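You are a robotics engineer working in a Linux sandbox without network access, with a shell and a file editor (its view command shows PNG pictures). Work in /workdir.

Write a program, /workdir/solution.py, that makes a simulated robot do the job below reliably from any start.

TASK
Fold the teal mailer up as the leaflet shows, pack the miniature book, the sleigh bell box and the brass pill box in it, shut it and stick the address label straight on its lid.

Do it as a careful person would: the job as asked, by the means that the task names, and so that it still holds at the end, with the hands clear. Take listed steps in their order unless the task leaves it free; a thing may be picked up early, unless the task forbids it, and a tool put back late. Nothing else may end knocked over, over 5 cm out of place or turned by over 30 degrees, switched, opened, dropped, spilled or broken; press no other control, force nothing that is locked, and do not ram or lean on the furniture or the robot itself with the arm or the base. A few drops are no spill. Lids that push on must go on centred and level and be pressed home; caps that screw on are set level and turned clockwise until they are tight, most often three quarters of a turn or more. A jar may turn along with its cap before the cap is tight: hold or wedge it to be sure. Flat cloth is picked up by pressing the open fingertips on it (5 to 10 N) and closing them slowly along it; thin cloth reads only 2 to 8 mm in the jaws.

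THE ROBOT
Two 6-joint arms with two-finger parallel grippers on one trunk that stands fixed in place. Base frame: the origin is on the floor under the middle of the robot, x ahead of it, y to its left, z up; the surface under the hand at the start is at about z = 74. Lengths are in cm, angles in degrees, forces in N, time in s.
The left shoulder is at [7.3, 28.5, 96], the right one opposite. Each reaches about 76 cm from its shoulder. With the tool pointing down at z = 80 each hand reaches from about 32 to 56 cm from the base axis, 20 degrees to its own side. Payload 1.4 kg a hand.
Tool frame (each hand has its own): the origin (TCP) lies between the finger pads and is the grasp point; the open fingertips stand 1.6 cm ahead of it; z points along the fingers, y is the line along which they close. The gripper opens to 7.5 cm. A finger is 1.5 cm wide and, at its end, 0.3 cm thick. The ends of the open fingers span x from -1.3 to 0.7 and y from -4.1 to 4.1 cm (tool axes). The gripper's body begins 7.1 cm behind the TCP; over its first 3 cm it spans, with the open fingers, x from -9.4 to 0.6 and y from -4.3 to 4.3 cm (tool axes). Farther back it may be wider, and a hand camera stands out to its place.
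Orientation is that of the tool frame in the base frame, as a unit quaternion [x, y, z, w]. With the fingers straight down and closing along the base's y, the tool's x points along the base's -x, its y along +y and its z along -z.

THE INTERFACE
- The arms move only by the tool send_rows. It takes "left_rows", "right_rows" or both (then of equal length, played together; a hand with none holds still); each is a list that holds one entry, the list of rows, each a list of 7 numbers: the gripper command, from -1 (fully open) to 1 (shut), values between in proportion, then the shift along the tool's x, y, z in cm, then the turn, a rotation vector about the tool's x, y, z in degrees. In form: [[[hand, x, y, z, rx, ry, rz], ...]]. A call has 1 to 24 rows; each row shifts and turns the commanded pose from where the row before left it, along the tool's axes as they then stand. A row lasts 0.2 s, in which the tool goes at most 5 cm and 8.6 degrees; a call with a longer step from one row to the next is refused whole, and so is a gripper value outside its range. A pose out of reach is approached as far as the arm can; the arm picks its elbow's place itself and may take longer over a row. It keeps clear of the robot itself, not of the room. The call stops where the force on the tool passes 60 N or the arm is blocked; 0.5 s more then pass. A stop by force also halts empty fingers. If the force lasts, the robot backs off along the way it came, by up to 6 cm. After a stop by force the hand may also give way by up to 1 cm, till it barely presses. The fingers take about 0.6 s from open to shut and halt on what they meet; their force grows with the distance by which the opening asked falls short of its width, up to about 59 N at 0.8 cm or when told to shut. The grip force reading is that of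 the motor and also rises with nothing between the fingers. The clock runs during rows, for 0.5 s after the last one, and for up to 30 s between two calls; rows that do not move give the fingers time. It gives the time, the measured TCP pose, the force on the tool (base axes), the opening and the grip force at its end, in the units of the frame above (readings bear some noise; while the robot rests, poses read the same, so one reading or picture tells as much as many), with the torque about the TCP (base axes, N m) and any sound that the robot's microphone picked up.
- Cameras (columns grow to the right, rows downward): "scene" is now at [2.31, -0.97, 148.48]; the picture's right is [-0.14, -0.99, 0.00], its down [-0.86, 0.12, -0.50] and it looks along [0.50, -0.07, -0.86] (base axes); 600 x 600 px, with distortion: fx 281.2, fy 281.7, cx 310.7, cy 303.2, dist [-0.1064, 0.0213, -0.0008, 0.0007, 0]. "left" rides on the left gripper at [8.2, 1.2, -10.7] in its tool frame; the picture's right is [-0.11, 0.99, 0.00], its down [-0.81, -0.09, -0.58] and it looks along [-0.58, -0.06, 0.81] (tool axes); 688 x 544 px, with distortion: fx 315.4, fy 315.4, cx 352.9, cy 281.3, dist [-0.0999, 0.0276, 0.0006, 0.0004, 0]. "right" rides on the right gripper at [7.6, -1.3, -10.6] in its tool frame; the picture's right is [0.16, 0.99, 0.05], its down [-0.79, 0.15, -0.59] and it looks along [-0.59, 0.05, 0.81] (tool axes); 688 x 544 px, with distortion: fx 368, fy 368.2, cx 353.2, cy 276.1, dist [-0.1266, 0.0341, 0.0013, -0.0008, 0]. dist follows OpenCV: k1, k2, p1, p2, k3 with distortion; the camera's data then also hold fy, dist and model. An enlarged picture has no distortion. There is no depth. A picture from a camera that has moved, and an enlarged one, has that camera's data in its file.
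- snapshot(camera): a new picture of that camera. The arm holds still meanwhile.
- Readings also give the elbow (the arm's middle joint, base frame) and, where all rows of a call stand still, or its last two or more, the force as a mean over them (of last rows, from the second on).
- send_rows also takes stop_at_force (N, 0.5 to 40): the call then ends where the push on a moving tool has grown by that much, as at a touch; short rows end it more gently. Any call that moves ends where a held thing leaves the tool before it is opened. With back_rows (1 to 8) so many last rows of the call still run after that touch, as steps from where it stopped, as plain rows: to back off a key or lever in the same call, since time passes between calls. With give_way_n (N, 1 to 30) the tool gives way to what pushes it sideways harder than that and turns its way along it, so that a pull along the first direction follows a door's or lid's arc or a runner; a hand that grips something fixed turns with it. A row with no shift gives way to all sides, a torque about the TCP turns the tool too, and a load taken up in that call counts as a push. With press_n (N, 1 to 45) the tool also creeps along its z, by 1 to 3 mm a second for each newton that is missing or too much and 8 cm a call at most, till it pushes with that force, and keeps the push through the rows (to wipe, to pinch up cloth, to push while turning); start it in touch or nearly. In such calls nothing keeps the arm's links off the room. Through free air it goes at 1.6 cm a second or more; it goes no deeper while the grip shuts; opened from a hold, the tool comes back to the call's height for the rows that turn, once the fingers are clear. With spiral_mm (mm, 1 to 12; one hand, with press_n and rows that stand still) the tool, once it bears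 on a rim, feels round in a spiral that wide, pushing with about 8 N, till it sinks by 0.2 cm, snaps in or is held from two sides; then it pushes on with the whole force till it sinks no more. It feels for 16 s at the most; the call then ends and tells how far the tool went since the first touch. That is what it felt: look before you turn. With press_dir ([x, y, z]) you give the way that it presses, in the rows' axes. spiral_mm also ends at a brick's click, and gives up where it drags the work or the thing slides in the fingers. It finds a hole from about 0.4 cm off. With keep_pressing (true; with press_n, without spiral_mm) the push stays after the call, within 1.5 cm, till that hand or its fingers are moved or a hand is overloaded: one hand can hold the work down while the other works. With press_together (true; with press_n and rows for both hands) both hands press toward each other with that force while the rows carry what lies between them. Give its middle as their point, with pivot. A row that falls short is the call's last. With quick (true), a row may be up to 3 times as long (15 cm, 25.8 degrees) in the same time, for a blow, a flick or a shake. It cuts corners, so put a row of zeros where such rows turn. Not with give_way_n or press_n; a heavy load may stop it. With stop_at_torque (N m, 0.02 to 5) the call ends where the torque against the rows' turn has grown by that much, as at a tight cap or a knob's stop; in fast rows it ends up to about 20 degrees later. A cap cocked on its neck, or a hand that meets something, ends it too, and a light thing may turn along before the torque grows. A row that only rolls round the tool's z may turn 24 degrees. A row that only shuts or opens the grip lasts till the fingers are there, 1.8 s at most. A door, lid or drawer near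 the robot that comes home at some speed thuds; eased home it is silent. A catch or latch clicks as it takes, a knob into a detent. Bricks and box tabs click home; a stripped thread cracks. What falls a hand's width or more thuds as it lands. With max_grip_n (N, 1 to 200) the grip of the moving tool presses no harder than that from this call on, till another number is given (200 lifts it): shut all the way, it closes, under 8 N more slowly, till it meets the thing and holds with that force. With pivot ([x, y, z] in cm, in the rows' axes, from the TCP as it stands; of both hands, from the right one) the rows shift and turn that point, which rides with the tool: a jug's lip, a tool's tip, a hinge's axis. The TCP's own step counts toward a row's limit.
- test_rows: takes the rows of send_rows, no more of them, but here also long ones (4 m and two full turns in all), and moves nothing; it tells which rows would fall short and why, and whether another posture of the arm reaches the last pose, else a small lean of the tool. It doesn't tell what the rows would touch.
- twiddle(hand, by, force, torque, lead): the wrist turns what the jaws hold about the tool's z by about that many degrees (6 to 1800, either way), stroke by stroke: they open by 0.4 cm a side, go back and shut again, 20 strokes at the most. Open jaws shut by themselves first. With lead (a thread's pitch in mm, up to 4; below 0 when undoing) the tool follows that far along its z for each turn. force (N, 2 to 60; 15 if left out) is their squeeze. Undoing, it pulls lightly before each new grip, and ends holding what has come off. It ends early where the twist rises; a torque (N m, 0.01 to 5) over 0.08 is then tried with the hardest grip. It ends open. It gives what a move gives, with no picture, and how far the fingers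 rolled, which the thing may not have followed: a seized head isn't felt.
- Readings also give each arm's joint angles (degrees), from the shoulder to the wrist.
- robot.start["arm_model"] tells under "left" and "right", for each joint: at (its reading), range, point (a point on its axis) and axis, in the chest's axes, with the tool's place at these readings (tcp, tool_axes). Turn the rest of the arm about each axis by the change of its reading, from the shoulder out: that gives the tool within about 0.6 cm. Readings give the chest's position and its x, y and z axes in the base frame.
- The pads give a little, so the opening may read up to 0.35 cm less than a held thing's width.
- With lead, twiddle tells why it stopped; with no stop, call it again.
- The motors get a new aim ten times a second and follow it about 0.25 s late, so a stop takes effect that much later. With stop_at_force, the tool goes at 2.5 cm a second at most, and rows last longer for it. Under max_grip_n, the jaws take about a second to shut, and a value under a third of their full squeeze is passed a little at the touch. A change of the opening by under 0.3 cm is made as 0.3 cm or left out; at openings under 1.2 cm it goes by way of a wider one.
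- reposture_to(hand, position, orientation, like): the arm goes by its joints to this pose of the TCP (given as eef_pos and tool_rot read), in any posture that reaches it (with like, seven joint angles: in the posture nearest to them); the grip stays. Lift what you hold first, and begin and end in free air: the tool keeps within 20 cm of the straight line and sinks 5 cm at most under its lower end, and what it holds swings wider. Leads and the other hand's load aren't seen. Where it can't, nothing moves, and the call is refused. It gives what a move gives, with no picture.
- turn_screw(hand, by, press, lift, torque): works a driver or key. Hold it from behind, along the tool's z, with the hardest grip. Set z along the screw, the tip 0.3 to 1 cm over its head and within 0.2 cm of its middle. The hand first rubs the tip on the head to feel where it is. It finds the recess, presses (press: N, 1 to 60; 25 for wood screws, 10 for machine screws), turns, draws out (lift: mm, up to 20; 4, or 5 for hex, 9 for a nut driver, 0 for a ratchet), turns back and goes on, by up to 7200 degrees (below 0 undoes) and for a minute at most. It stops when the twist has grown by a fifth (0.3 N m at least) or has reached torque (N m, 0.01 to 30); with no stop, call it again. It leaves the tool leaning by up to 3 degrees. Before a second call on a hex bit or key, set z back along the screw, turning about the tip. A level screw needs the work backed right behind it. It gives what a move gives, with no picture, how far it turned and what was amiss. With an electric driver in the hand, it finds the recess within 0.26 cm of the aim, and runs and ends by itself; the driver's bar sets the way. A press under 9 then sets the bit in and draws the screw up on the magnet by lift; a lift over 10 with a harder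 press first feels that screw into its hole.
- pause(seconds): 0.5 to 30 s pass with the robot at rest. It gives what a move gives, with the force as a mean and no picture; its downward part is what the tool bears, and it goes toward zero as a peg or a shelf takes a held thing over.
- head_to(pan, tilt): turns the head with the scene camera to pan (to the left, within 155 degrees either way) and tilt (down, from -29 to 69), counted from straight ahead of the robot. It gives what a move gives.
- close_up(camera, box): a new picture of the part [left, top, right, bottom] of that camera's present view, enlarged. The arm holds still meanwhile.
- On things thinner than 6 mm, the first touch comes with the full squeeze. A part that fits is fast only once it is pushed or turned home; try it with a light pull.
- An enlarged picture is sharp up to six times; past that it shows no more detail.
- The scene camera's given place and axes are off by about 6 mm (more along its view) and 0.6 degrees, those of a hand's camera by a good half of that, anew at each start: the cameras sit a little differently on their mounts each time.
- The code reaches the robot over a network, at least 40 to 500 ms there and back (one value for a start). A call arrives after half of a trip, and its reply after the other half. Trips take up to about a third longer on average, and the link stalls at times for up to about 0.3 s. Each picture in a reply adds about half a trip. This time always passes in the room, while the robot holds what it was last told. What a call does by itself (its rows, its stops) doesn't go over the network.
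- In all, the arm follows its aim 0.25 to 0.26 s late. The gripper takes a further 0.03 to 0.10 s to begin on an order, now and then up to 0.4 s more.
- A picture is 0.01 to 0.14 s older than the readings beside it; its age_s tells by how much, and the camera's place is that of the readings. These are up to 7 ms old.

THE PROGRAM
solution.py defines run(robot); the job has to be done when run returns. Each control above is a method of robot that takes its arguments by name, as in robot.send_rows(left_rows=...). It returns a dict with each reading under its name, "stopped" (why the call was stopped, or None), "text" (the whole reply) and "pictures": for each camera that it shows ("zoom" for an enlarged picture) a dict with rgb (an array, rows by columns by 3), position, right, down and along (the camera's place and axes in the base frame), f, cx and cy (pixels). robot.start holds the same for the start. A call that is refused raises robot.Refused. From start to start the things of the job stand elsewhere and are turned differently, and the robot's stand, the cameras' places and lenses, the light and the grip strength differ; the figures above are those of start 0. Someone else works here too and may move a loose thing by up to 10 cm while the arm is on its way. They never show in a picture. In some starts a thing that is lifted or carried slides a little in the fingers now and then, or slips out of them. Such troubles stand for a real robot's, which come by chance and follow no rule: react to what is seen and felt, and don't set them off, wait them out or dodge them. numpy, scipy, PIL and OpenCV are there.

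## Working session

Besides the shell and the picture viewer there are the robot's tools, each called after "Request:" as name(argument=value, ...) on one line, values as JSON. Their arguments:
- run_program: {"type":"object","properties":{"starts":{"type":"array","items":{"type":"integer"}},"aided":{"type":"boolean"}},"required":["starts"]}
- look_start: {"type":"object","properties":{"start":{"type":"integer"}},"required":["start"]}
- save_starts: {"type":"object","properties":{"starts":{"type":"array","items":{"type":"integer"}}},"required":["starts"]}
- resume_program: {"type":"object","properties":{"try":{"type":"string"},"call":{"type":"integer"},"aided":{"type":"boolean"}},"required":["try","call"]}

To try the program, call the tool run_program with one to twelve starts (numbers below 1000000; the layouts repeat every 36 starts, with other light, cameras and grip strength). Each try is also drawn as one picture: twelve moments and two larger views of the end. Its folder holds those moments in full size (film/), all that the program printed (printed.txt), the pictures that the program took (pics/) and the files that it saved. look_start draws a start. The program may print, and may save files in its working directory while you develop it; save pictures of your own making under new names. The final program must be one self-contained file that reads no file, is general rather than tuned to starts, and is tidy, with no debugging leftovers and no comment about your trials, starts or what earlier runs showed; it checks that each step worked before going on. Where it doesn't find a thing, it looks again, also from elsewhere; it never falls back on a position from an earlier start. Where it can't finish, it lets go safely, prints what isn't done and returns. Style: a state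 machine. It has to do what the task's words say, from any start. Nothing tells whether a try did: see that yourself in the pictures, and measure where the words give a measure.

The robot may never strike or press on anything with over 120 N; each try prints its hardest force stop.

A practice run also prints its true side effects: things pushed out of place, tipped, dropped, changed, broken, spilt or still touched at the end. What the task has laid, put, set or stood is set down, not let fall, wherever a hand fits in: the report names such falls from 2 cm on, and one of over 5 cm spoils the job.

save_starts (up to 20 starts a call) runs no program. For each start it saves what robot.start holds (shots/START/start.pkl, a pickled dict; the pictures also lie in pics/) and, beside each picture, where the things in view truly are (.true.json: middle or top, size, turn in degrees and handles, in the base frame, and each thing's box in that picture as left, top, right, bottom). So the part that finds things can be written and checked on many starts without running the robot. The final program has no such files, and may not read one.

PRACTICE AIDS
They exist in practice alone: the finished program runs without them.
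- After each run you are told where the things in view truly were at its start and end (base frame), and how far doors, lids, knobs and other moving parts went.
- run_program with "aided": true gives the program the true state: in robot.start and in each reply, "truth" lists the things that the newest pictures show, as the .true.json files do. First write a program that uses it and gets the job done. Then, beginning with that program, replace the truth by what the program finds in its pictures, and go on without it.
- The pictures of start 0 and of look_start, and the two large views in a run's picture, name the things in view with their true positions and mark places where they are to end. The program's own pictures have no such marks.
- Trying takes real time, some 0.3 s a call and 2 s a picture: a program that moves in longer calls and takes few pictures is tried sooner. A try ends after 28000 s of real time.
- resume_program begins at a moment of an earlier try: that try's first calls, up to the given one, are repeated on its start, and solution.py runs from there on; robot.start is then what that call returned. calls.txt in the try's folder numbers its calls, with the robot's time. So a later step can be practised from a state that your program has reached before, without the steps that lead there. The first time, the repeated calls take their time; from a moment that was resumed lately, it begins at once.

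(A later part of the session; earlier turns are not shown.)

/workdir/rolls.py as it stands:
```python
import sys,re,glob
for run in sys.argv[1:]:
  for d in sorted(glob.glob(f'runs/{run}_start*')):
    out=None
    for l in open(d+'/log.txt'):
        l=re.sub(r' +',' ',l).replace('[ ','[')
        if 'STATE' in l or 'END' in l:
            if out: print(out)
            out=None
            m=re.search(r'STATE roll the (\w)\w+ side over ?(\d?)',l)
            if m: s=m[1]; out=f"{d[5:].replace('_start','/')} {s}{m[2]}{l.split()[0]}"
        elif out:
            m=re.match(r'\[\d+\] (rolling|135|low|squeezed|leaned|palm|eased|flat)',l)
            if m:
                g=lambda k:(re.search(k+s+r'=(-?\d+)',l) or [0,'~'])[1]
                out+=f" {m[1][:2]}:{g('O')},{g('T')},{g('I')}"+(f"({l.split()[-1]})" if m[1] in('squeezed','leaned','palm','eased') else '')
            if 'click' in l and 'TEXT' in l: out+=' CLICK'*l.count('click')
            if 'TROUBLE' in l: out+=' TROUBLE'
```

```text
truly, at the start (base frame, cm): teal mailer middle [34.9, 10.5, 75.0], turned -55.0 degrees; miniature book middle [58.0, -19.3, 76.3], turned 13.0 degrees; teal mailer inside top [35.2, 10.7, 75.1], turned -55.0 degrees; sleigh bell box middle [45.9, -25.0, 76.4], turned -29.0 degrees; brass pill box middle [52.5, -21.9, 76.3], turned -21.0 degrees; address label middle [34.0, 52.7, 82.3], turned -112.0 degrees; teal mailer left outer wall middle [27.4, 21.1, 75.0], turned to -0.0 degrees (shut 90.0, open 0.0); teal mailer left front ear middle [20.6, 15.3, 75.0], turned to -0.0 degrees (shut 90.0, open 0.0); teal mailer front wall middle [27.4, 5.3, 75.0], turned to 0.0 degrees (shut 90.0, open 0.0); teal mailer left wall top middle [25.5, 24.0, 75.0], turned to 0.0 degrees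 (shut 90.0, open 0.0); teal mailer left back ear middle [35.3, 25.5, 75.0], turned to 0.0 degrees (shut 90.0, open 0.0); teal mailer back wall middle [42.3, 15.6, 75.0], turned to -0.0 degrees (shut 90.0, open 0.0); teal mailer left inner wall middle [23.5, 26.8, 75.0], turned to 0.0 degrees (shut 90.0, open 0.0); teal mailer right outer wall middle [42.3, -0.2, 75.0], turned to -0.0 degrees (shut 90.0, open 0.0); teal mailer right front ear middle [34.4, -4.6, 75.0], turned to -0.0 degrees (shut 90.0, open 0.0); teal mailer left lid wing middle [43.4, 29.8, 75.0], turned to 0.0 degrees (shut 90.0, open 0.0)
truly, at the end (base frame, cm): teal mailer middle [40.1, 5.7, 75.0], turned -89.0 degrees; miniature book middle [41.6, 0.6, 76.0], turned 91.0 degrees; teal mailer inside top [40.5, 5.7, 75.1], turned -89.0 degrees; sleigh bell box middle [40.3, 10.4, 76.1], turned -3.0 degrees; brass pill box middle [38.5, 5.8, 76.0], turned -33.0 degrees; address label middle [34.0, 52.7, 82.3], turned -112.0 degrees; label feeder middle [37.5, 51.3, 78.6], turned -112.0 degrees; mailing carton back flap middle [55.0, 48.8, 84.6], turned to 4.0 degrees (shut -90.0, open 60.0); mailing carton left flap middle [59.7, 39.3, 84.2], turned to 7.0 degrees (shut -90.0, open 60.0); teal mailer left wall top middle [39.9, 15.2, 81.3], turned to 90.5 degrees (shut 90.0, open 0.0); mailing carton right flap middle [62.8, 56.0, 84.2], turned to 5.0 degrees (shut -90.0, open 60.0); teal mailer left lid wing middle [39.6, 14.3, 81.3], turned to 92.4 degrees (shut 90.0, open 0.0); teal mailer left front ear middle [36.6, 15.1, 78.0], turned to 89.7 degrees (shut 90.0, open 0.0); teal mailer left outer wall middle [39.9, 15.5, 78.2], turned to 89.6 degrees (shut 90.0, open 0.0); mailing carton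 middle [61.3, 47.7, 77.9], turned 80.0 degrees; teal mailer left inner wall middle [39.9, 14.8, 78.2], turned to 88.9 degrees (shut 90.0, open 0.0)
truly, parts that move: teal mailer left outer wall turns from 90 (shut) to 0 (open) degrees: -0 at the start, -2 to 90.5 on the way, 89.6 at the end; teal mailer left front ear turns from 90 (shut) to 0 (open) degrees: -0 at the start, -1 to 168.3 on the way, 89.7 at the end; teal mailer front wall turns from 90 (shut) to 0 (open) degrees: 0 at the start, 0 to 134.7 on the way, 89.2 at the end; teal mailer left wall top turns from 90 (shut) to 0 (open) degrees: 0 at the start, 0 to 97.9 on the way, 90.5 at the end; teal mailer left back ear turns from 90 (shut) to 0 (open) degrees: 0 at the start, -5.1 to 154 on the way, 89.5 at the end; teal mailer back wall turns from 90 (shut) to 0 (open) degrees: -0 at the start, -0 to 91.1 on the way, 89.8 at the end; teal mailer left inner wall turns from 90 (shut) to 0 (open) degrees: 0 at the start, 0 to 109.8 on the way, 88.9 at the end; teal mailer right outer wall turns from 90 (shut) to 0 (open) degrees: -0 at the start, -0.3 to 90.5 on the way, 89.6 at the end
Not done: shut the lid

start 17: the program ran to its end; ended at 1255 s after 683 calls; force stops 0; side effects: none; picture: runs/116_start17/film.png
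truly, at the start (base frame, cm): teal mailer middle [43.6, 1.6, 73.9], turned -71.0 degrees; miniature book middle [38.2, -32.5, 75.2], turned -31.0 degrees; teal mailer inside top [44.0, 1.7, 74.0], turned -71.0 degrees; sleigh bell box middle [50.9, -37.4, 75.3], turned -132.0 degrees; brass pill box middle [45.0, -32.9, 75.1], turned -150.0 degrees; address label middle [30.4, 40.3, 81.2], turned -85.0 degrees; teal mailer left front ear middle [31.3, 10.2, 73.9], turned to -0.0 degrees (shut 90.0, open 0.0); teal mailer left outer wall middle [39.4, 13.9, 73.9], turned to -0.0 degrees (shut 90.0, open 0.0); teal mailer left wall top middle [38.3, 17.2, 73.9], turned to 0.0 degrees (shut 90.0, open 0.0); teal mailer front wall middle [35.1, -1.3, 73.9], turned to 0.0 degrees (shut 90.0, open 0.0); teal mailer left inner wall middle [37.2, 20.4, 73.9], turned to 0.0 degrees (shut 90.0, open 0.0); order tray middle [43.7, -35.4, 74.3], turned -105.0 degrees; teal mailer left back ear middle [48.1, 16.0, 73.9], turned to 0.0 degrees (shut 90.0, open 0.0); teal mailer right front ear middle [39.1, -12.7, 73.9], turned to -0.0 degrees (shut 90.0, open 0.0); teal mailer back wall middle [52.2, 4.6, 73.9], turned to -0.0 degrees (shut 90.0, open 0.0); teal mailer right inner wall middle [50.1, -17.2, 73.9], turned to 0.0 degrees (shut 90.0, open 0.0)
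truly, at the end (base frame, cm): teal mailer middle [42.5, 6.9, 73.9], turned -86.0 degrees; address label middle [41.8, 7.2, 80.1], turned -86.0 degrees; label feeder middle [34.1, 40.6, 77.5], turned -85.0 degrees; order tray middle [43.7, -35.4, 74.3], turned -105.0 degrees; mailing carton front flap middle [59.0, 38.2, 83.5], turned to 6.0 degrees (shut -90.0, open 60.0); mailing carton left flap middle [62.9, 48.2, 83.1], turned to 7.0 degrees (shut -90.0, open 60.0); teal mailer left wall top middle [41.9, 16.4, 80.2], turned to 90.0 degrees (shut 90.0, open 0.0); teal mailer left front ear middle [38.6, 16.1, 76.9], turned to 89.8 degrees (shut 90.0, open 0.0); teal mailer left outer wall middle [41.9, 16.7, 77.1], turned to 89.6 degrees (shut 90.0, open 0.0); teal mailer left inner wall middle [41.9, 16.0, 77.1], turned to 89.3 degrees (shut 90.0, open 0.0); teal mailer left lid wing middle [42.1, 15.5, 77.6], turned to 91.8 degrees (shut 90.0, open 0.0)
truly, parts that move: teal mailer left front ear turns from 90 (shut) to 0 (open) degrees: -0 at the start, -2.7 to 163.4 on the way, 89.8 at the end; teal mailer left outer wall turns from 90 (shut) to 0 (open) degrees: -0 at the start, -0.9 to 90.4 on the way, 89.6 at the end; teal mailer left wall top turns from 90 (shut) to 0 (open) degrees: 0 at the start, -0.1 to 97.9 on the way, 90 at the end; teal mailer front wall turns from 90 (shut) to 0 (open) degrees: 0 at the start, 0 to 135.8 on the way, 89.4 at the end; teal mailer left inner wall turns from 90 (shut) to 0 (open) degrees: 0 at the start, 0 to 100.7 on the way, 89.3 at the end; teal mailer left back ear turns from 90 (shut) to 0 (open) degrees: 0 at the start, -3.2 to 153.2 on the way, 89.5 at the end; teal mailer right front ear turns from 90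 (shut) to 0 (open) degrees: -0 at the start, -2.7 to 161.7 on the way, 89.7 at the end; teal mailer back wall turns from 90 (shut) to 0 (open) degrees: -0 at the start, -0 to 91.2 on the way, 90.8 at the end
Trouble trying to pack the sleigh bell box: the sleigh bell box is not in the fingers

start 18: the program ran to its end; ended at 1361 s after 725 calls; force stops 0; side effects: none; picture: runs/116_start18/film.png
truly, at the start (base frame, cm): teal mailer middle [44.9, 12.5, 73.2], turned -109.0 degrees; miniature book middle [44.8, -23.9, 74.5], turned -48.0 degrees; teal mailer inside top [45.3, 12.3, 73.4], turned -109.0 degrees; sleigh bell box middle [53.8, -33.9, 74.7], turned -151.0 degrees; brass pill box middle [49.4, -28.4, 74.5], turned -166.0 degrees; address label middle [43.8, 49.6, 80.6], turned -99.0 degrees; label feeder middle [47.4, 49.0, 76.8], turned -99.0 degrees; teal mailer left front ear middle [40.4, 26.8, 73.2], turned to -0.0 degrees (shut 90.0, open 0.0); order tray middle [49.9, -27.9, 73.7], turned 41.0 degrees; teal mailer left inner wall middle [51.4, 31.3, 73.2], turned to 0.0 degrees (shut 90.0, open 0.0); teal mailer left wall top middle [50.3, 28.1, 73.2], turned to 0.0 degrees (shut 90.0, open 0.0); teal mailer left outer wall middle [49.1, 24.8, 73.2], turned to -0.0 degrees (shut 90.0, open 0.0); mailing carton front flap middle [63.9, 50.8, 82.8], turned to 6.0 degrees (shut -90.0, open 60.0); teal mailer front wall middle [36.4, 15.4, 73.2], turned to 0.0 degrees (shut 90.0, open 0.0)
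truly, at the end (base frame, cm): teal mailer middle [43.4, 3.9, 73.2], turned -93.0 degrees; address label middle [43.6, 4.0, 79.5], turned -91.0 degrees; label feeder middle [47.4, 49.0, 76.8], turned -99.0 degrees; mailing carton front flap middle [63.9, 50.8, 82.8], turned to 6.0 degrees (shut -90.0, open 60.0); order tray middle [50.1, -27.9, 73.7], turned 41.0 degrees; teal mailer left wall top middle [43.9, 13.4, 79.5], turned to 87.7 degrees (shut 90.0, open 0.0); teal mailer left front ear middle [40.6, 13.6, 76.3], turned to 90.0 degrees (shut 90.0, open 0.0)
truly, parts that move: teal mailer left front ear turns from 90 (shut) to 0 (open) degrees: -0 at the start, -3.2 to 166 on the way, 90 at the end; teal mailer left inner wall turns from 90 (shut) to 0 (open) degrees: 0 at the start, 0 to 113.5 on the way, 91.6 at the end; teal mailer left wall top turns from 90 (shut) to 0 (open) degrees: 0 at the start, -0.1 to 88.7 on the way, 87.7 at the end; teal mailer left outer wall turns from 90 (shut) to 0 (open) degrees: -0 at the start, -2.4 to 90.4 on the way, 89.6 at the end; mailing carton front flap turns from -90 (shut) to 60 (open) degrees: 6 at the start, 6 to 6 on the way, 6 at the end; teal mailer front wall turns from 90 (shut) to 0 (open) degrees: 0 at the start, 0 to 136.1 on the way, 89.4 at the end; teal mailer back wall turns from 90 (shut) to 0 (open) degrees: -0 at the start, -0.1 to 91.2 on the way, 90.8 at the end; teal mailer right back ear turns from 90 (shut) to 0 (open) degrees: 0 at the start, -2.1 to 148.7 on the way, 89.5 at the end
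Trouble trying to raise the front wall: a move was cut short (out of reach)
Trouble trying to pack the book: the book slipped from the fingers

start 22: the program ran to its end; ended at 1395 s after 723 calls; force stops 0; side effects: none; picture: runs/116_start22/film.png
truly, at the start (base frame, cm): teal mailer middle [42.6, 4.6, 73.3], turned -129.0 degrees; miniature book middle [60.4, -34.2, 74.6], turned -16.0 degrees; teal mailer inside top [42.9, 4.4, 73.5], turned -129.0 degrees; sleigh bell box middle [45.6, -35.9, 74.7], turned -125.0 degrees; brass pill box middle [52.1, -36.8, 74.7], turned 176.0 degrees; address label middle [37.5, 41.3, 80.7], turned -112.0 degrees; label feeder middle [40.9, 39.9, 76.9], turned -112.0 degrees; mailing carton back flap middle [57.4, 40.0, 82.9], turned to 4.0 degrees (shut -90.0, open 60.0); order tray middle [52.6, -35.0, 73.7], turned 98.0 degrees; teal mailer left front ear middle [43.3, 19.7, 73.3], turned to -0.0 degrees (shut 90.0, open 0.0); mailing carton left flap middle [61.7, 30.2, 82.5], turned to 7.0 degrees (shut -90.0, open 60.0); mailing carton right flap middle [65.6, 46.8, 82.5], turned to 5.0 degrees (shut -90.0, open 60.0); teal mailer front wall middle [35.6, 10.4, 73.3], turned to 0.0 degrees (shut 90.0, open 0.0); mailing carton middle [63.6, 38.5, 76.3], turned 77.0 degrees; teal mailer left inner wall middle [55.2, 20.0, 73.3], turned to 0.0 degrees (shut 90.0, open 0.0); teal mailer left wall top middle [53.0, 17.4, 73.3], turned to 0.0 degrees (shut 90.0, open 0.0)
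truly, at the end (base frame, cm): teal mailer middle [42.1, 7.0, 73.3], turned -96.0 degrees; address label middle [42.2, 7.5, 79.6], turned -96.0 degrees; label feeder middle [40.9, 40.0, 76.9], turned -112.0 degrees; mailing carton back flap middle [57.4, 40.0, 82.9], turned to 4.0 degrees (shut -90.0, open 60.0); order tray middle [52.9, -34.9, 73.8], turned 97.0 degrees; teal mailer left wall top middle [43.1, 16.4, 79.7], turned to 84.4 degrees (shut 90.0, open 0.0); teal mailer left front ear middle [39.8, 16.7, 76.4], turned to 89.6 degrees (shut 90.0, open 0.0); mailing carton right flap middle [65.6, 46.8, 82.5], turned to 5.0 degrees (shut -90.0, open 60.0); mailing carton left flap middle [61.7, 30.2, 82.5], turned to 7.0 degrees (shut -90.0, open 60.0); teal mailer left outer wall middle [43.1, 16.8, 76.5], turned to 89.6 degrees (shut 90.0, open 0.0); teal mailer left inner wall middle [43.1, 16.0, 76.6], turned to 94.9 degrees (shut 90.0, open 0.0); teal mailer left lid wing middle [43.1, 15.5, 77.1], turned to 91.9 degrees (shut 90.0, open 0.0)
truly, parts that move: mailing carton back flap turns from -90 (shut) to 60 (open) degrees: 4 at the start, 4 to 4 on the way, 4 at the end; teal mailer left front ear turns from 90 (shut) to 0 (open) degrees: -0 at the start, -2.1 to 161.7 on the way, 89.6 at the end; mailing carton left flap turns from -90 (shut) to 60 (open) degrees: 7 at the start, 7 to 7 on the way, 7 at the end; mailing carton right flap turns from -90 (shut) to 60 (open) degrees: 5 at the start, 5 to 5 on the way, 5 at the end; teal mailer front wall turns from 90 (shut) to 0 (open) degrees: 0 at the start, 0 to 135.4 on the way, 89.4 at the end; teal mailer left inner wall turns from 90 (shut) to 0 (open) degrees: 0 at the start, 0 to 109.8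 on the way, 94.9 at the end; teal mailer left wall top turns from 90 (shut) to 0 (open) degrees: 0 at the start, -0.1 to 98.2 on the way, 84.4 at the end; teal mailer back wall turns from 90 (shut) to 0 (open) degrees: -0 at the start, -0 to 91.2 on the way, 90.8 at the end

start 23: the program ran to its end; ended at 1398 s after 724 calls; force stops 0; side effects: none; picture: runs/116_start23/film.png
truly, at the start (base frame, cm): teal mailer middle [37.4, 14.6, 74.3], turned -42.0 degrees; miniature book middle [57.3, -23.2, 75.6], turned -175.0 degrees; teal mailer inside top [37.7, 14.9, 74.5], turned -42.0 degrees; sleigh bell box middle [44.3, -21.9, 75.8], turned -103.0 degrees; brass pill box middle [50.9, -20.7, 75.6], turned -3.0 degrees; address label middle [25.6, 51.1, 81.7], turned -83.0 degrees; teal mailer left back ear middle [34.4, 29.4, 74.3], turned to 0.0 degrees (shut 90.0, open 0.0); teal mailer left outer wall middle [27.7, 23.3, 74.3], turned to -0.0 degrees (shut 90.0, open 0.0); teal mailer back wall middle [43.5, 21.3, 74.3], turned to -0.0 degrees (shut 90.0, open 0.0); teal mailer left wall top middle [25.2, 25.7, 74.3], turned to 0.0 degrees (shut 90.0, open 0.0); teal mailer left lid wing middle [41.3, 35.4, 74.3], turned to 0.0 degrees (shut 90.0, open 0.0); teal mailer left inner wall middle [22.6, 28.0, 74.3], turned to 0.0 degrees (shut 90.0, open 0.0); teal mailer lid middle [49.4, 27.9, 74.3], turned to -0.0 degrees (shut 90.0, open 0.0); teal mailer left front ear middle [22.4, 16.1, 74.3], turned to -0.0 degrees (shut 90.0, open 0.0); teal mailer front wall middle [31.3, 7.9, 74.3], turned to 0.0 degrees (shut 90.0, open 0.0); teal mailer right back ear middle [52.4, 13.1, 74.3], turned to 0.0 degrees (shut 90.0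, open 0.0)
truly, at the end (base frame, cm): teal mailer middle [41.9, 6.2, 74.3], turned -85.0 degrees; address label middle [41.0, 6.6, 80.5], turned -89.0 degrees; label feeder middle [29.3, 51.4, 77.9], turned -85.0 degrees; mailing carton back flap middle [49.8, 54.2, 83.9], turned to 4.0 degrees (shut -90.0, open 60.0); mailing carton left flap middle [55.3, 45.0, 83.5], turned to 7.0 degrees (shut -90.0, open 60.0); mailing carton right flap middle [57.1, 62.0, 83.5], turned to 5.0 degrees (shut -90.0, open 60.0); mailing carton middle [56.2, 53.6, 77.3], turned 84.0 degrees; mailing carton front flap middle [62.7, 52.9, 83.9], turned to 6.0 degrees (shut -90.0, open 60.0); teal mailer left wall top middle [41.0, 15.7, 80.7], turned to 84.8 degrees (shut 90.0, open 0.0); teal mailer left front ear middle [37.7, 15.3, 77.4], turned to 89.8 degrees (shut 90.0, open 0.0); teal mailer left outer wall middle [40.9, 16.0, 77.5], turned to 89.6 degrees (shut 90.0, open 0.0); teal mailer left inner wall middle [41.0, 15.3, 77.6], turned to 94.5 degrees (shut 90.0, open 0.0); teal mailer left lid wing middle [41.1, 14.8, 78.1], turned to 91.8 degrees (shut 90.0, open 0.0); order tray middle [51.1, -22.3, 74.8], turned 72.0 degrees
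truly, parts that move: teal mailer left back ear turns from 90 (shut) to 0 (open) degrees: 0 at the start, -4.5 to 160.7 on the way, 89.5 at the end; teal mailer left outer wall turns from 90 (shut) to 0 (open) degrees: -0 at the start, -4.9 to 90.5 on the way, 89.6 at the end; teal mailer back wall turns from 90 (shut) to 0 (open) degrees: -0 at the start, -0.1 to 91.2 on the way, 90.8 at the end; teal mailer left wall top turns from 90 (shut) to 0 (open) degrees: 0 at the start, 0 to 85.7 on the way, 84.8 at the end; teal mailer left lid wing turns from 90 (shut) to 0 (open) degrees: 0 at the start, -1.3 to 160.6 on the way, 91.8 at the end; teal mailer left inner wall turns from 90 (shut) to 0 (open) degrees: 0 at the start, 0 to 110.3 on the way, 94.5 at the end; teal mailer lid turns from 90 (shut) to 0 (open) degrees: -0 at the start, -5.1 to 91.5 on the way, 91.5 at the end; teal mailer left front ear turns from 90 (shut) to 0 (open) degrees: -0 at the start, -2 to 170.4 on the way, 89.8 at the end

start 24: the program ran to its end; ended at 1439 s after 726 calls; force stops 0; side effects: none; picture: runs/116_start24/film.png
truly, at the start (base frame, cm): teal mailer middle [41.0, 4.7, 74.5], turned -130.0 degrees; miniature book middle [39.8, -40.6, 75.8], turned 91.0 degrees; teal mailer inside top [41.3, 4.4, 74.7], turned -130.0 degrees; sleigh bell box middle [40.1, -27.2, 76.0], turned 176.0 degrees; brass pill box middle [39.0, -33.1, 75.9], turned 35.0 degrees; address label middle [36.9, 43.3, 81.9], turned -95.0 degrees; label feeder middle [40.5, 42.9, 78.1], turned -95.0 degrees; teal mailer right inner wall middle [28.3, -10.7, 74.5], turned to 0.0 degrees (shut 90.0, open 0.0); teal mailer right wall top middle [30.5, -8.0, 74.5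], turned to 0.0 degrees (shut 90.0, open 0.0); teal mailer right outer wall middle [32.7, -5.3, 74.5], turned to -0.0 degrees (shut 90.0, open 0.0); teal mailer right back ear middle [40.1, -10.4, 74.5], turned to 0.0 degrees (shut 90.0, open 0.0); teal mailer right front ear middle [26.4, 1.0, 74.5], turned to -0.0 degrees (shut 90.0, open 0.0); order tray middle [39.0, -33.8, 75.0], turned -10.0 degrees; teal mailer right lid wing middle [47.8, -15.3, 74.5], turned to 0.0 degrees (shut 90.0, open 0.0); teal mailer left front ear middle [41.8, 19.7, 74.5], turned to -0.0 degrees (shut 90.0, open 0.0); mailing carton front flap middle [61.0, 35.6, 84.2], turned to 6.0 degrees (shut -90.0, open 60.0)
truly, at the end (base frame, cm): teal mailer middle [42.7, 6.6, 74.5], turned -100.0 degrees; address label middle [42.6, 7.3, 80.8], turned -100.0 degrees; label feeder middle [40.5, 42.9, 78.1], turned -95.0 degrees; order tray middle [39.9, -34.0, 75.0], turned -9.0 degrees; mailing carton front flap middle [60.9, 35.6, 84.1], turned to 7.7 degrees (shut -90.0, open 60.0); mailing carton left flap middle [64.7, 45.7, 83.7], turned to 7.0 degrees (shut -90.0, open 60.0); teal mailer left wall top middle [44.3, 15.9, 80.9], turned to 85.9 degrees (shut 90.0, open 0.0); teal mailer left front ear middle [41.1, 16.5, 77.6], turned to 90.0 degrees (shut 90.0, open 0.0); teal mailer left outer wall middle [44.4, 16.3, 77.7], turned to 89.6 degrees (shut 90.0, open 0.0); teal mailer left inner wall middle [44.3, 15.6, 77.8], turned to 93.5 degrees (shut 90.0, open 0.0); teal mailer left lid wing middle [44.3, 15.0, 78.3], turned to 93.6 degrees (shut 90.0, open 0.0)
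truly, parts that move: teal mailer right inner wall turns from 90 (shut) to 0 (open) degrees: 0 at the start, 0 to 107.9 on the way, 96.6 at the end; teal mailer right wall top turns from 90 (shut) to 0 (open) degrees: 0 at the start, 0 to 82.9 on the way, 82.7 at the end; teal mailer right outer wall turns from 90 (shut) to 0 (open) degrees: -0 at the start, -0.4 to 90.6 on the way, 89.6 at the end; teal mailer right back ear turns from 90 (shut) to 0 (open) degrees: 0 at the start, -4.3 to 155.5 on the way, 89.5 at the end; teal mailer right front ear turns from 90 (shut) to 0 (open) degrees: -0 at the start, -1.9 to 160.4 on the way, 89.7 at the end; teal mailer right lid wing turns from 90 (shut) to 0 (open) degrees: 0 at the start, -23.1 to 159.4 on the way, 91.8 at the end; teal mailer left front ear turns from 90 (shut) to 0 (open) degrees: -0 at the start, -1.9 to 164 on the way, 90 at the end; mailing carton front flap turns from -90 (shut) to 60 (open) degrees: 6 at the start, 6 to 7.7 on the way, 7.7 at the end

start 26: the program ran to its end; ended at 1773 s after 874 calls; force stops 1, the hardest at 60 N; side effects: mailer was pushed out of place; mailer back was changed; picture: runs/116_start26/film.png
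truly, at the start (base frame, cm): teal mailer middle [35.4, -6.1, 75.0], turned -82.0 degrees; miniature book middle [40.5, -35.1, 76.2], turned -83.0 degrees; teal mailer inside top [35.8, -6.0, 75.2], turned -82.0 degrees; sleigh bell box middle [39.8, -51.0, 76.5], turned 13.0 degrees; brass pill box middle [40.9, -43.8, 76.3], turned -91.0 degrees; address label middle [31.7, 37.3, 82.4], turned -88.0 degrees; teal mailer left front ear middle [24.8, 4.6, 75.0], turned to -0.0 degrees (shut 90.0, open 0.0); teal mailer left outer wall middle [33.5, 6.8, 75.0], turned to -0.0 degrees (shut 90.0, open 0.0); teal mailer front wall middle [26.5, -7.4, 75.0], turned to 0.0 degrees (shut 90.0, open 0.0); teal mailer left wall top middle [33.0, 10.2, 75.0], turned to 0.0 degrees (shut 90.0, open 0.0); teal mailer left inner wall middle [32.5, 13.6, 75.0], turned to 0.0 degrees (shut 90.0, open 0.0); teal mailer left back ear middle [42.4, 7.2, 75.0], turned to 0.0 degrees (shut 90.0, open 0.0); teal mailer back wall middle [44.4, -4.8, 75.0], turned to -0.0 degrees (shut 90.0, open 0.0); teal mailer right front ear middle [28.3, -19.4, 75.0], turned to -0.0 degrees (shut 90.0, open 0.0); teal mailer right inner wall middle [38.3, -25.8, 75.0], turned to 0.0 degrees (shut 90.0, open 0.0); teal mailer right wall top middle [37.8, -22.4, 75.0], turned to 0.0 degrees (shut 90.0, open 0.0)
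truly, at the end (base frame, cm): teal mailer middle [43.3, 4.7, 75.0], turned -89.0 degrees; address label middle [43.0, 5.3, 81.3], turned -90.0 degrees; label feeder middle [35.4, 37.4, 78.6], turned -88.0 degrees; order tray middle [39.7, -42.4, 75.5], turned -167.0 degrees; mailing carton back flap middle [57.8, 26.1, 84.6], turned to -6.8 degrees (shut -90.0, open 60.0); teal mailer left wall top middle [43.1, 14.2, 81.3], turned to 91.1 degrees (shut 90.0, open 0.0); teal mailer left front ear middle [39.8, 14.1, 78.1], turned to 90.0 degrees (shut 90.0, open 0.0); teal mailer left outer wall middle [43.1, 14.5, 78.2], turned to 89.6 degrees (shut 90.0, open 0.0); teal mailer left inner wall middle [43.1, 13.8, 78.2], turned to 88.3 degrees (shut 90.0, open 0.0); teal mailer left lid wing middle [43.2, 13.2, 78.8], turned to 94.7 degrees (shut 90.0, open 0.0)
truly, parts that move: teal mailer left front ear turns from 90 (shut) to 0 (open) degrees: -0 at the start, -4.3 to 170.1 on the way, 90 at the end; teal mailer left outer wall turns from 90 (shut) to 0 (open) degrees: -0 at the start, -3 to 90.9 on the way, 89.6 at the end; teal mailer front wall turns from 90 (shut) to 0 (open) degrees: 0 at the start, 0 to 136.8 on the way, 89.4 at the end; teal mailer left wall top turns from 90 (shut) to 0 (open) degrees: 0 at the start, 0 to 98.8 on the way, 91.1 at the end; teal mailer left inner wall turns from 90 (shut) to 0 (open) degrees: 0 at the start, -3.1 to 105.1 on the way, 88.3 at the end; teal mailer left back ear turns from 90 (shut) to 0 (open) degrees: 0 at the start, -3.1 to 159.9 on the way, 89.5 at the end; teal mailer back wall turns from 90 (shut) to 0 (open) degrees: -0 at the start, -0.2 to 91.2 on the way, 90.9 at the end; teal mailer right front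 ear turns from 90 (shut) to 0 (open) degrees: -0 at the start, -9.1 to 166 on the way, 89.5 at the end
Trouble trying to roll the right side over: a move was cut short (stopped in row 5 (right hand): the force on the tool passed its limit at 60 N (the readings are from after the stop); the commanded pose is now the measured one)
Trouble trying to roll the right side over: the front and back walls do not stand upright
Trouble trying to roll the right side over: a move was cut short (out of reach)

start 46: the program ran to its end; ended at 708 s after 320 calls; force stops 0; side effects: none; picture: runs/116_start46/film.png
truly, at the start (base frame, cm): teal mailer middle [26.7, -8.4, 74.1], turned -93.0 degrees; miniature book middle [34.3, -52.1, 75.4], turned 7.0 degrees; teal mailer inside top [27.1, -8.4, 74.2], turned -93.0 degrees; sleigh bell box middle [34.1, -38.9, 75.5], turned 162.0 degrees; brass pill box middle [32.6, -45.0, 75.4], turned 26.0 degrees; address label middle [36.2, 25.1, 81.4], turned -76.0 degrees; label feeder middle [39.8, 26.0, 77.7], turned -76.0 degrees; mailing carton right flap middle [52.8, 33.6, 83.2], turned to 5.0 degrees (shut -90.0, open 60.0); teal mailer right inner wall middle [25.5, -28.3, 74.1], turned to 0.0 degrees (shut 90.0, open 0.0); teal mailer right wall top middle [25.7, -24.9, 74.1], turned to 0.0 degrees (shut 90.0, open 0.0); order tray middle [34.8, -45.5, 74.5], turned -8.0 degrees; mailing carton back flap middle [56.9, 23.8, 83.7], turned to 4.0 degrees (shut -90.0, open 60.0); teal mailer right outer wall middle [25.9, -21.4, 74.1], turned to -0.0 degrees (shut 90.0, open 0.0); teal mailer right back ear middle [34.9, -21.0, 74.1], turned to 0.0 degrees (shut 90.0, open 0.0); teal mailer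 left inner wall middle [27.9, 11.5, 74.1], turned to 0.0 degrees (shut 90.0, open 0.0); teal mailer right front ear middle [17.1, -20.0, 74.1], turned to -0.0 degrees (shut 90.0, open 0.0)
truly, at the end (base frame, cm): teal mailer middle [39.4, -8.1, 74.1], turned -91.0 degrees; miniature book middle [34.3, -52.1, 75.4], turned 7.0 degrees; teal mailer inside top [39.8, -8.1, 74.2], turned -91.0 degrees; sleigh bell box middle [34.1, -38.9, 75.5], turned 162.0 degrees; brass pill box middle [32.6, -45.0, 75.4], turned 26.0 degrees; address label middle [36.2, 25.1, 81.4], turned -76.0 degrees; order tray middle [34.8, -45.5, 74.5], turned -8.0 degrees; mailing carton right flap middle [52.8, 33.6, 83.2], turned to 5.0 degrees (shut -90.0, open 60.0); label feeder middle [39.8, 26.0, 77.7], turned -76.0 degrees; teal mailer right inner wall middle [39.2, -28.0, 74.2], turned to 0.1 degrees (shut 90.0, open 0.0); teal mailer right front ear middle [32.8, -20.1, 77.0], turned to -1.3 degrees (shut 90.0, open 0.0); teal mailer right wall top middle [39.2, -24.6, 74.1], turned to 0.5 degrees (shut 90.0, open 0.0); teal mailer right lid wing middle [47.3, -19.2, 86.0], turned to 10.2 degrees (shut 90.0, open 0.0); teal mailer right outer wall middle [39.2, -21.1, 74.1], turned to 0.4 degrees (shut 90.0, open 0.0); teal mailer right back ear middle [45.8, -20.3, 77.0], turned to 0.5 degrees (shut 90.0, open 0.0); mailing carton back flap middle [56.9, 23.8, 83.7], turned to 4.0 degrees (shut -90.0, open 60.0)
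truly, parts that move: mailing carton right flap turns from -90 (shut) to 60 (open) degrees: 5 at the start, 5 to 5 on the way, 5 at the end; teal mailer right inner wall turns from 90 (shut) to 0 (open) degrees: 0 at the start, 0 to 0.1 on the way, 0.1 at the end; teal mailer right wall top turns from 90 (shut) to 0 (open) degrees: 0 at the start, 0 to 0.5 on the way, 0.5 at the end; mailing carton back flap turns from -90 (shut) to 60 (open) degrees: 4 at the start, 4 to 4 on the way, 4 at the end; teal mailer right outer wall turns from 90 (shut) to 0 (open) degrees: -0 at the start, -0.6 to 1.9 on the way, 0.4 at the end; teal mailer right back ear turns from 90 (shut) to 0 (open) degrees: 0 at the start, -4.8 to 0.5 on the way, 0.5 at the end; teal mailer left inner wall turns from 90 (shut) to 0 (open) degrees: 0 at the start, 0 to 4.2 on the way, 0.1 at the end; teal mailer right front ear turns from 90 (shut) to 0 (open) degrees: -0 at the start, -1.6 to 1.1 on the way, -1.3 at the end
Trouble trying to raise the back wall: the right hand cannot reach its station (joints [ -18.   52.   83.   86.  -80. -121.])
Trouble trying to raise the back wall: the right hand cannot reach its station (joints [ -18.   52.   84.   86.  -81. -121.])
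Trouble trying to raise the back wall: the right hand cannot reach its station (joints [ -18.   52.   84.   86.  -81. -121.])
Not done: raise the back wall

start 61: the program ran to its end; ended at 1575 s after 706 calls; force stops 0; side effects: none; picture: runs/116_start61/film.png
truly, at the start (base frame, cm): teal mailer middle [30.0, 2.3, 73.3], turned -87.0 degrees; miniature book middle [40.6, -25.5, 74.6], turned 84.0 degrees; teal mailer inside top [30.4, 2.3, 73.5], turned -87.0 degrees; sleigh bell box middle [42.9, -41.4, 74.7], turned -164.0 degrees; brass pill box middle [39.9, -33.8, 74.6], turned 57.0 degrees; address label middle [25.4, 41.8, 80.7], turned -66.0 degrees; teal mailer front wall middle [21.0, 1.9, 73.3], turned to 0.0 degrees (shut 90.0, open 0.0); teal mailer back wall middle [39.1, 2.8, 73.3], turned to -0.0 degrees (shut 90.0, open 0.0); teal mailer left outer wall middle [29.3, 15.3, 73.3], turned to -0.0 degrees (shut 90.0, open 0.0); teal mailer left front ear middle [20.5, 14.0, 73.3], turned to -0.0 degrees (shut 90.0, open 0.0); teal mailer right outer wall middle [30.7, -10.7, 73.3], turned to -0.0 degrees (shut 90.0, open 0.0); teal mailer right front ear middle [21.7, -10.2, 73.3], turned to -0.0 degrees (shut 90.0, open 0.0); teal mailer left wall top middle [29.2, 18.8, 73.3], turned to 0.0 degrees (shut 90.0, open 0.0); teal mailer left back ear middle [38.3, 14.9, 73.3], turned to 0.0 degrees (shut 90.0, open 0.0); teal mailer right back ear middle [39.5, -9.3, 73.3], turned to 0.0 degrees (shut 90.0, open 0.0); teal mailer right wall top middle [30.9, -14.1, 73.3], turned to 0.0 degrees (shut 90.0, open 0.0)
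truly, at the end (base frame, cm): teal mailer middle [42.3, 6.7, 73.3], turned -89.0 degrees; address label middle [42.2, 6.6, 79.6], turned -88.0 degrees; label feeder middle [28.8, 43.3, 76.9], turned -66.0 degrees; mailing carton right flap middle [45.7, 35.5, 82.5], turned to -2.5 degrees (shut -90.0, open 60.0); mailing carton front flap middle [52.8, 43.1, 82.9], turned to 6.0 degrees (shut -90.0, open 60.0); order tray middle [41.5, -33.1, 73.8], turned -166.0 degrees; mailing carton back flap middle [54.6, 30.7, 82.9], turned to -3.6 degrees (shut -90.0, open 60.0); mailing carton middle [53.7, 36.6, 76.3], turned -172.0 degrees; teal mailer left wall top middle [42.0, 16.2, 79.6], turned to 88.5 degrees (shut 90.0, open 0.0); mailing carton left flap middle [62.2, 37.8, 82.5], turned to 7.0 degrees (shut -90.0, open 60.0); teal mailer left front ear middle [38.7, 16.1, 76.4], turned to 89.9 degrees (shut 90.0, open 0.0); teal mailer left outer wall middle [42.0, 16.5, 76.5], turned to 89.6 degrees (shut 90.0, open 0.0); teal mailer left inner wall middle [42.0, 15.8, 76.5], turned to 90.9 degrees (shut 90.0, open 0.0); teal mailer left lid wing middle [42.1, 15.2, 77.1], turned to 94.1 degrees (shut 90.0, open 0.0)
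truly, parts that move: teal mailer front wall turns from 90 (shut) to 0 (open) degrees: 0 at the start, 0 to 135.9 on the way, 89.4 at the end; teal mailer back wall turns from 90 (shut) to 0 (open) degrees: -0 at the start, -0 to 91.2 on the way, 90.8 at the end; teal mailer left outer wall turns from 90 (shut) to 0 (open) degrees: -0 at the start, -3.9 to 90.5 on the way, 89.6 at the end; teal mailer left front ear turns from 90 (shut) to 0 (open) degrees: -0 at the start, -2.9 to 171.7 on the way, 89.9 at the end; teal mailer right outer wall turns from 90 (shut) to 0 (open) degrees: -0 at the start, -0.4 to 90.6 on the way, 89.6 at the end; teal mailer right front ear turns from 90 (shut) to 0 (open) degrees: -0 at the start, -2.9 to 163.8 on the way, 89.9 at the end; teal mailer left wall top turns from 90 (shut) to 0 (open) degrees: 0 at the start, 0 to 89.5 on the way, 88.5 at the end; teal mailer left back ear turns from 90 (shut) to 0 (open) degrees: 0 at the start, -1.4 to 154.9 on the way, 89.5 at the end
```

```bash
cd /workdir; ./ls_ 116 150 | grep -v "heard: click\|END"; python3 rolls.py 116 | grep -v "CLICK CLICK pa:[^ ]*$" | cut -c1-220;  python3 rolls.py 116 | grep CLICK | awk '{print gsub(/pa:/,"")}' | tr '\n' ' '
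```

```text
== runs/116_start12
[376] STATE roll the right side over 1
[438] STATE roll the right side over 2
[498] STATE roll the right side over 3
== runs/116_start14
[670] STATE shut the lid 1
[702] STATE shut the lid 2
[734] STATE shut the lid 3
== runs/116_start17
[445] TROUBLE [pack:1755, pick:1719] the sleigh bell box is not in the fingers
[449] STATE pack the sleigh bell box 1
== runs/116_start18
[156] TEXT [right hand out of reach, row 18 (row 18: the arm would meet the other arm; short by 0.4 cm and 0.0 degrees)]
[156] TROUBLE [raise_front:1420, work:1174, move:450, follow:473] a move was cut short (out of reach)
[205] STATE raise the front wall 1
[513] TEXT [stopped in row 8 (right hand): the held thing left the tool; the commanded pose is now the measured one]
[516] TROUBLE [pack:1755, stow:1741] the book slipped from the fingers
[521] STATE pack the book 1
== runs/116_start22
[672] STATE turn the box to the label 1
== runs/116_start23
[384] way right 1.25 [-7. 0. 8.] [-7. 0. 8.]
== runs/116_start24
[421] STATE roll the left side over 1
== runs/116_start26
[272] STATE fold the left ears in 1
[382] TEXT [stopped in row 5 (right hand): the force on the tool passed its limit at 60 N (the readings are from after the stop); the commanded pose i
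[382] TROUBLE [first_side:1613, roll_side:1601, move:450, follow:473] a move was cut short (stopped in row 5 (right hand): the force on the tool passe
[392] STATE roll the right side over 1
[405] TROUBLE [first_side:1612, press_ears:1543] the front and back walls do not stand upright
[422] STATE roll the right side over 2
[426] TEXT [left hand out of reach, row 2 (row 2: joint 6 at its end (1 is at the shoulder); short by 1.1 cm and 0.0 degrees)]
[426] TROUBLE [first_side:1612, press_ears:1530, move:450, follow:473] a move was cut short (out of reach)
[435] STATE roll the right side over 3
[574] STATE roll the left side over 1
[838] TEXT [stopped in row 6 (left hand): the held thing left the tool; the commanded pose is now the measured one]
== runs/116_start4
== runs/116_start46
[271] STATE raise the back wall 1
[279] TROUBLE [raise_back:1431, pinch_wing:1380, swing:953] the right hand cannot reach its station (joints [ -18. 52. 83. 86. -80. -121.])
[289] STATE raise the back wall 2
[297] TROUBLE [raise_back:1431, pinch_wing:1380, swing:953] the right hand cannot reach its station (joints [ -18. 52. 84. 86. -81. -121.])
[307] STATE raise the back wall 3
[315] TROUBLE [raise_back:1431, pinch_wing:1380, swing:953] the right hand cannot reach its station (joints [ -18. 52. 84. 86. -81. -121.])
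== runs/116_start61
[325] TEXT [the left forearm leant on something, up to 10 N]
[330] TEXT [the left forearm leant on something, up to 9 N]
[331] TEXT [the left forearm leant on something, up to 9 N]
[332] TEXT [the left forearm leant on something, up to 8 N]
[333] TEXT [the left forearm leant on something, up to 9 N]
[335] TEXT [the left forearm leant on something, up to 9 N]
[337] TEXT [the left forearm leant on something, up to 8 N]
[339] TEXT [the left forearm leant on something, up to 7 N]
[341] TEXT [the left forearm leant on something, up to 6 N]
[342] TEXT [the left forearm leant on something, up to 6 N]
[343] TEXT [the left forearm leant on something, up to 5 N]
[344] TEXT [the left forearm leant on something, up to 5 N]
[346] TEXT [the left forearm leant on something, up to 5 N]
[348] TEXT [the left forearm leant on something, up to 7 N]
[349] TEXT [the left forearm leant on something, up to 6 N]
[350] TEXT [the left forearm leant on something, up to 6 N]
[352] TEXT [the left forearm leant on something, up to 5 N]
[354] TEXT [the left forearm leant on something, up to 8 N]
[355] TEXT [the left forearm leant on something, up to 7 N]
[356] TEXT [the left forearm leant on something, up to 7 N]
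[360] TEXT [the left forearm leant on something, up to 9 N]
[361] TEXT [the left forearm leant on something, up to 8 N]
[362] TEXT [the left forearm leant on something, up to 8 N]
== runs/116_start8
[254] TEXT ["left hand out of reach, row 14 (row 14: the arm would meet the robots body; short by 1.3 cm and 0.0 degrees)"]
[254] TROUBLE [fold_ears:1478, push_ear:1463, swing:956, follow:473] a move was cut short (out of reach)
[255] TEXT ["left hand out of reach, row 1 (row 1: the arm would meet the robots body; short by 0.3 cm and 1.0 degrees)"]
[260] STATE fold the left ears in 1
[271] TEXT ["left hand out of reach, row 14 (row 14: the arm would meet the robots body; short by 1.9 cm and 0.0 degrees)"]
[271] TROUBLE [fold_ears:1478, push_ear:1463, swing:956, follow:473] a move was cut short (out of reach)
[277] STATE fold the left ears in 2
[288] TEXT ["left hand out of reach, row 14 (row 14: the arm would meet the robots body; short by 1.2 cm and 0.0 degrees)"]
[288] TROUBLE [fold_ears:1478, push_ear:1463, swing:956, follow:473] a move was cut short (out of reach)
[289] TEXT ["left hand out of reach, row 1 (row 1: the arm would meet the robots body; short by 0.4 cm and 1.0 degrees)"]
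[294] STATE fold the left ears in 3
[305] TEXT ["left hand out of reach, row 14 (row 14: the arm would meet the robots body; short by 1.6 cm and 0.0 degrees)"]
[305] TROUBLE [fold_ears:1478, push_ear:1463, swing:956, follow:473] a move was cut short (out of reach)
116/12 r[311] ro:76,32,~ 13:84,16,105 lo:84,38,~ sq:~,4,135(2.37) sq:~,9,142(1.63) sq:~,39,130(1.06) le:~,58,122(0.85) pa:~,60,120(0.87) le:~,58,121(0.87) pa:~,60,120(0.87) le:~,59,120(0.9) pa:~,67,113(0.92) le:~,64,116(
116/12 r1[376] ro:~,29,81 13:~,42,106 lo:~,45,112 sq:~,60,120(0.85) le:~,58,121(0.85) pa:~,60,120(0.85) le:~,58,121(0.87) pa:~,60,119(0.87) le:~,60,120(0.92) pa:~,75,105(0.92) le:~,63,117(0.87) pa:~,64,116(0.87)
116/12 r2[438] ro:~,35,81 13:~,47,103 lo:~,50,109 sq:~,60,120(0.85) le:~,59,120(0.85) pa:~,60,119(0.85) le:~,60,120(0.85) pa:~,60,119(0.85) le:~,61,119(0.85) pa:~,61,118(0.85) le:~,61,118(0.85) pa:~,62,118(0.85)
116/12 r3[498] ro:~,35,81 13:~,47,104 lo:~,50,108 sq:~,60,120(0.85) le:~,59,120(0.85) pa:~,60,120(0.85) le:~,60,120(0.85) pa:~,61,119(0.85) le:~,62,118(0.9) pa:~,74,106(0.92) le:~,65,115(0.85) pa:~,66,114(0.85)
116/17 r[307] ro:82,~,18 13:~,77,31 lo:~,98,59 sq:~,78,102(0.87) CLICK CLICK le:~,81,100(0.9) pa:~,81,100(0.9)
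116/17 l[375] ro:77,~,25 13:~,65,57 lo:~,98,57 CLICK CLICK sq:~,80,101(0.9) le:~,81,100(0.93) pa:~,82,98(0.93)
116/22 l[415] ro:83,~,9 13:~,98,37 lo:~,98,58 sq:~,69,109(1.29) sq:~,71,109(0.86) le:~,70,110(0.89) pa:~,76,104(0.89) CLICK CLICK le:~,80,100(0.89) pa:~,82,99(0.89)
116/23 r[325] ro:80,53,63 13:~,41,108 lo:~,47,107 sq:~,60,120(0.89) le:~,60,120(0.89) pa:~,60,119(0.89) le:~,59,120(0.89) pa:~,61,119(0.89) le:~,60,120(0.89) pa:~,80,100(0.93) CLICK CLICK le:~,79,101(0.89) pa:~,79,101(0.
116/24 l[367] ro:74,37,82 13:~,12,108 lo:~,62,~ sq:~,69,111(0.88) le:~,70,110(0.88) pa:~,70,110(0.88) le:~,70,110(0.88) pa:~,71,109(0.88) le:~,70,110(0.88) pa:~,70,110(0.88) le:~,69,111(0.86) pa:~,70,110(0.86)
116/26 r[331] ro:71,79,32 13:~,34,~ lo:~,42,79 sq:~,69,111(0.98) le:~,69,111(1.06) pa:~,68,112(1.03) le:~,70,110(0.96) pa:~,69,111(0.94) le:~,71,109(1.03) pa:~,71,109(1.06) le:~,70,110(0.94) pa:~,71,109(0.91) TROUBLE
116/26 r1[392] TROUBLE
116/26 r2[422] TROUBLE
116/26 r3[435] ro:~,75,104 13:~,76,103 lo:~,76,103 sq:~,75,106(0.89) le:~,75,105(0.91) pa:~,76,104(0.91) le:~,77,103(0.89) pa:~,79,102(0.89) CLICK CLICK le:~,81,99(0.94) pa:~,~,~(0.94)
116/26 l[508] ro:67,97,9 13:79,~,21 lo:84,~,15 sq:85,~,9(2.69) sq:~,97,~(1.73) sq:~,98,-3(1.08) le:~,98,6(0.79) pa:~,98,7(0.84) le:~,98,7(0.79) pa:~,98,7(0.79) le:~,98,7(0.77) pa:~,98,7(0.79) le:~,98,7(0.77) pa:~,98,7(0.
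116/26 l1[574] ro:~,74,11 13:~,98,17 lo:~,99,22 sq:~,~,69(1.32) sq:~,78,~(1.15) sq:~,75,105(0.86) CLICK CLICK le:~,82,99(0.98) pa:~,82,99(1.01)
1 3 1 1 2 1 3 2 4 1 1 3 3 1 1 3 3 1 
```

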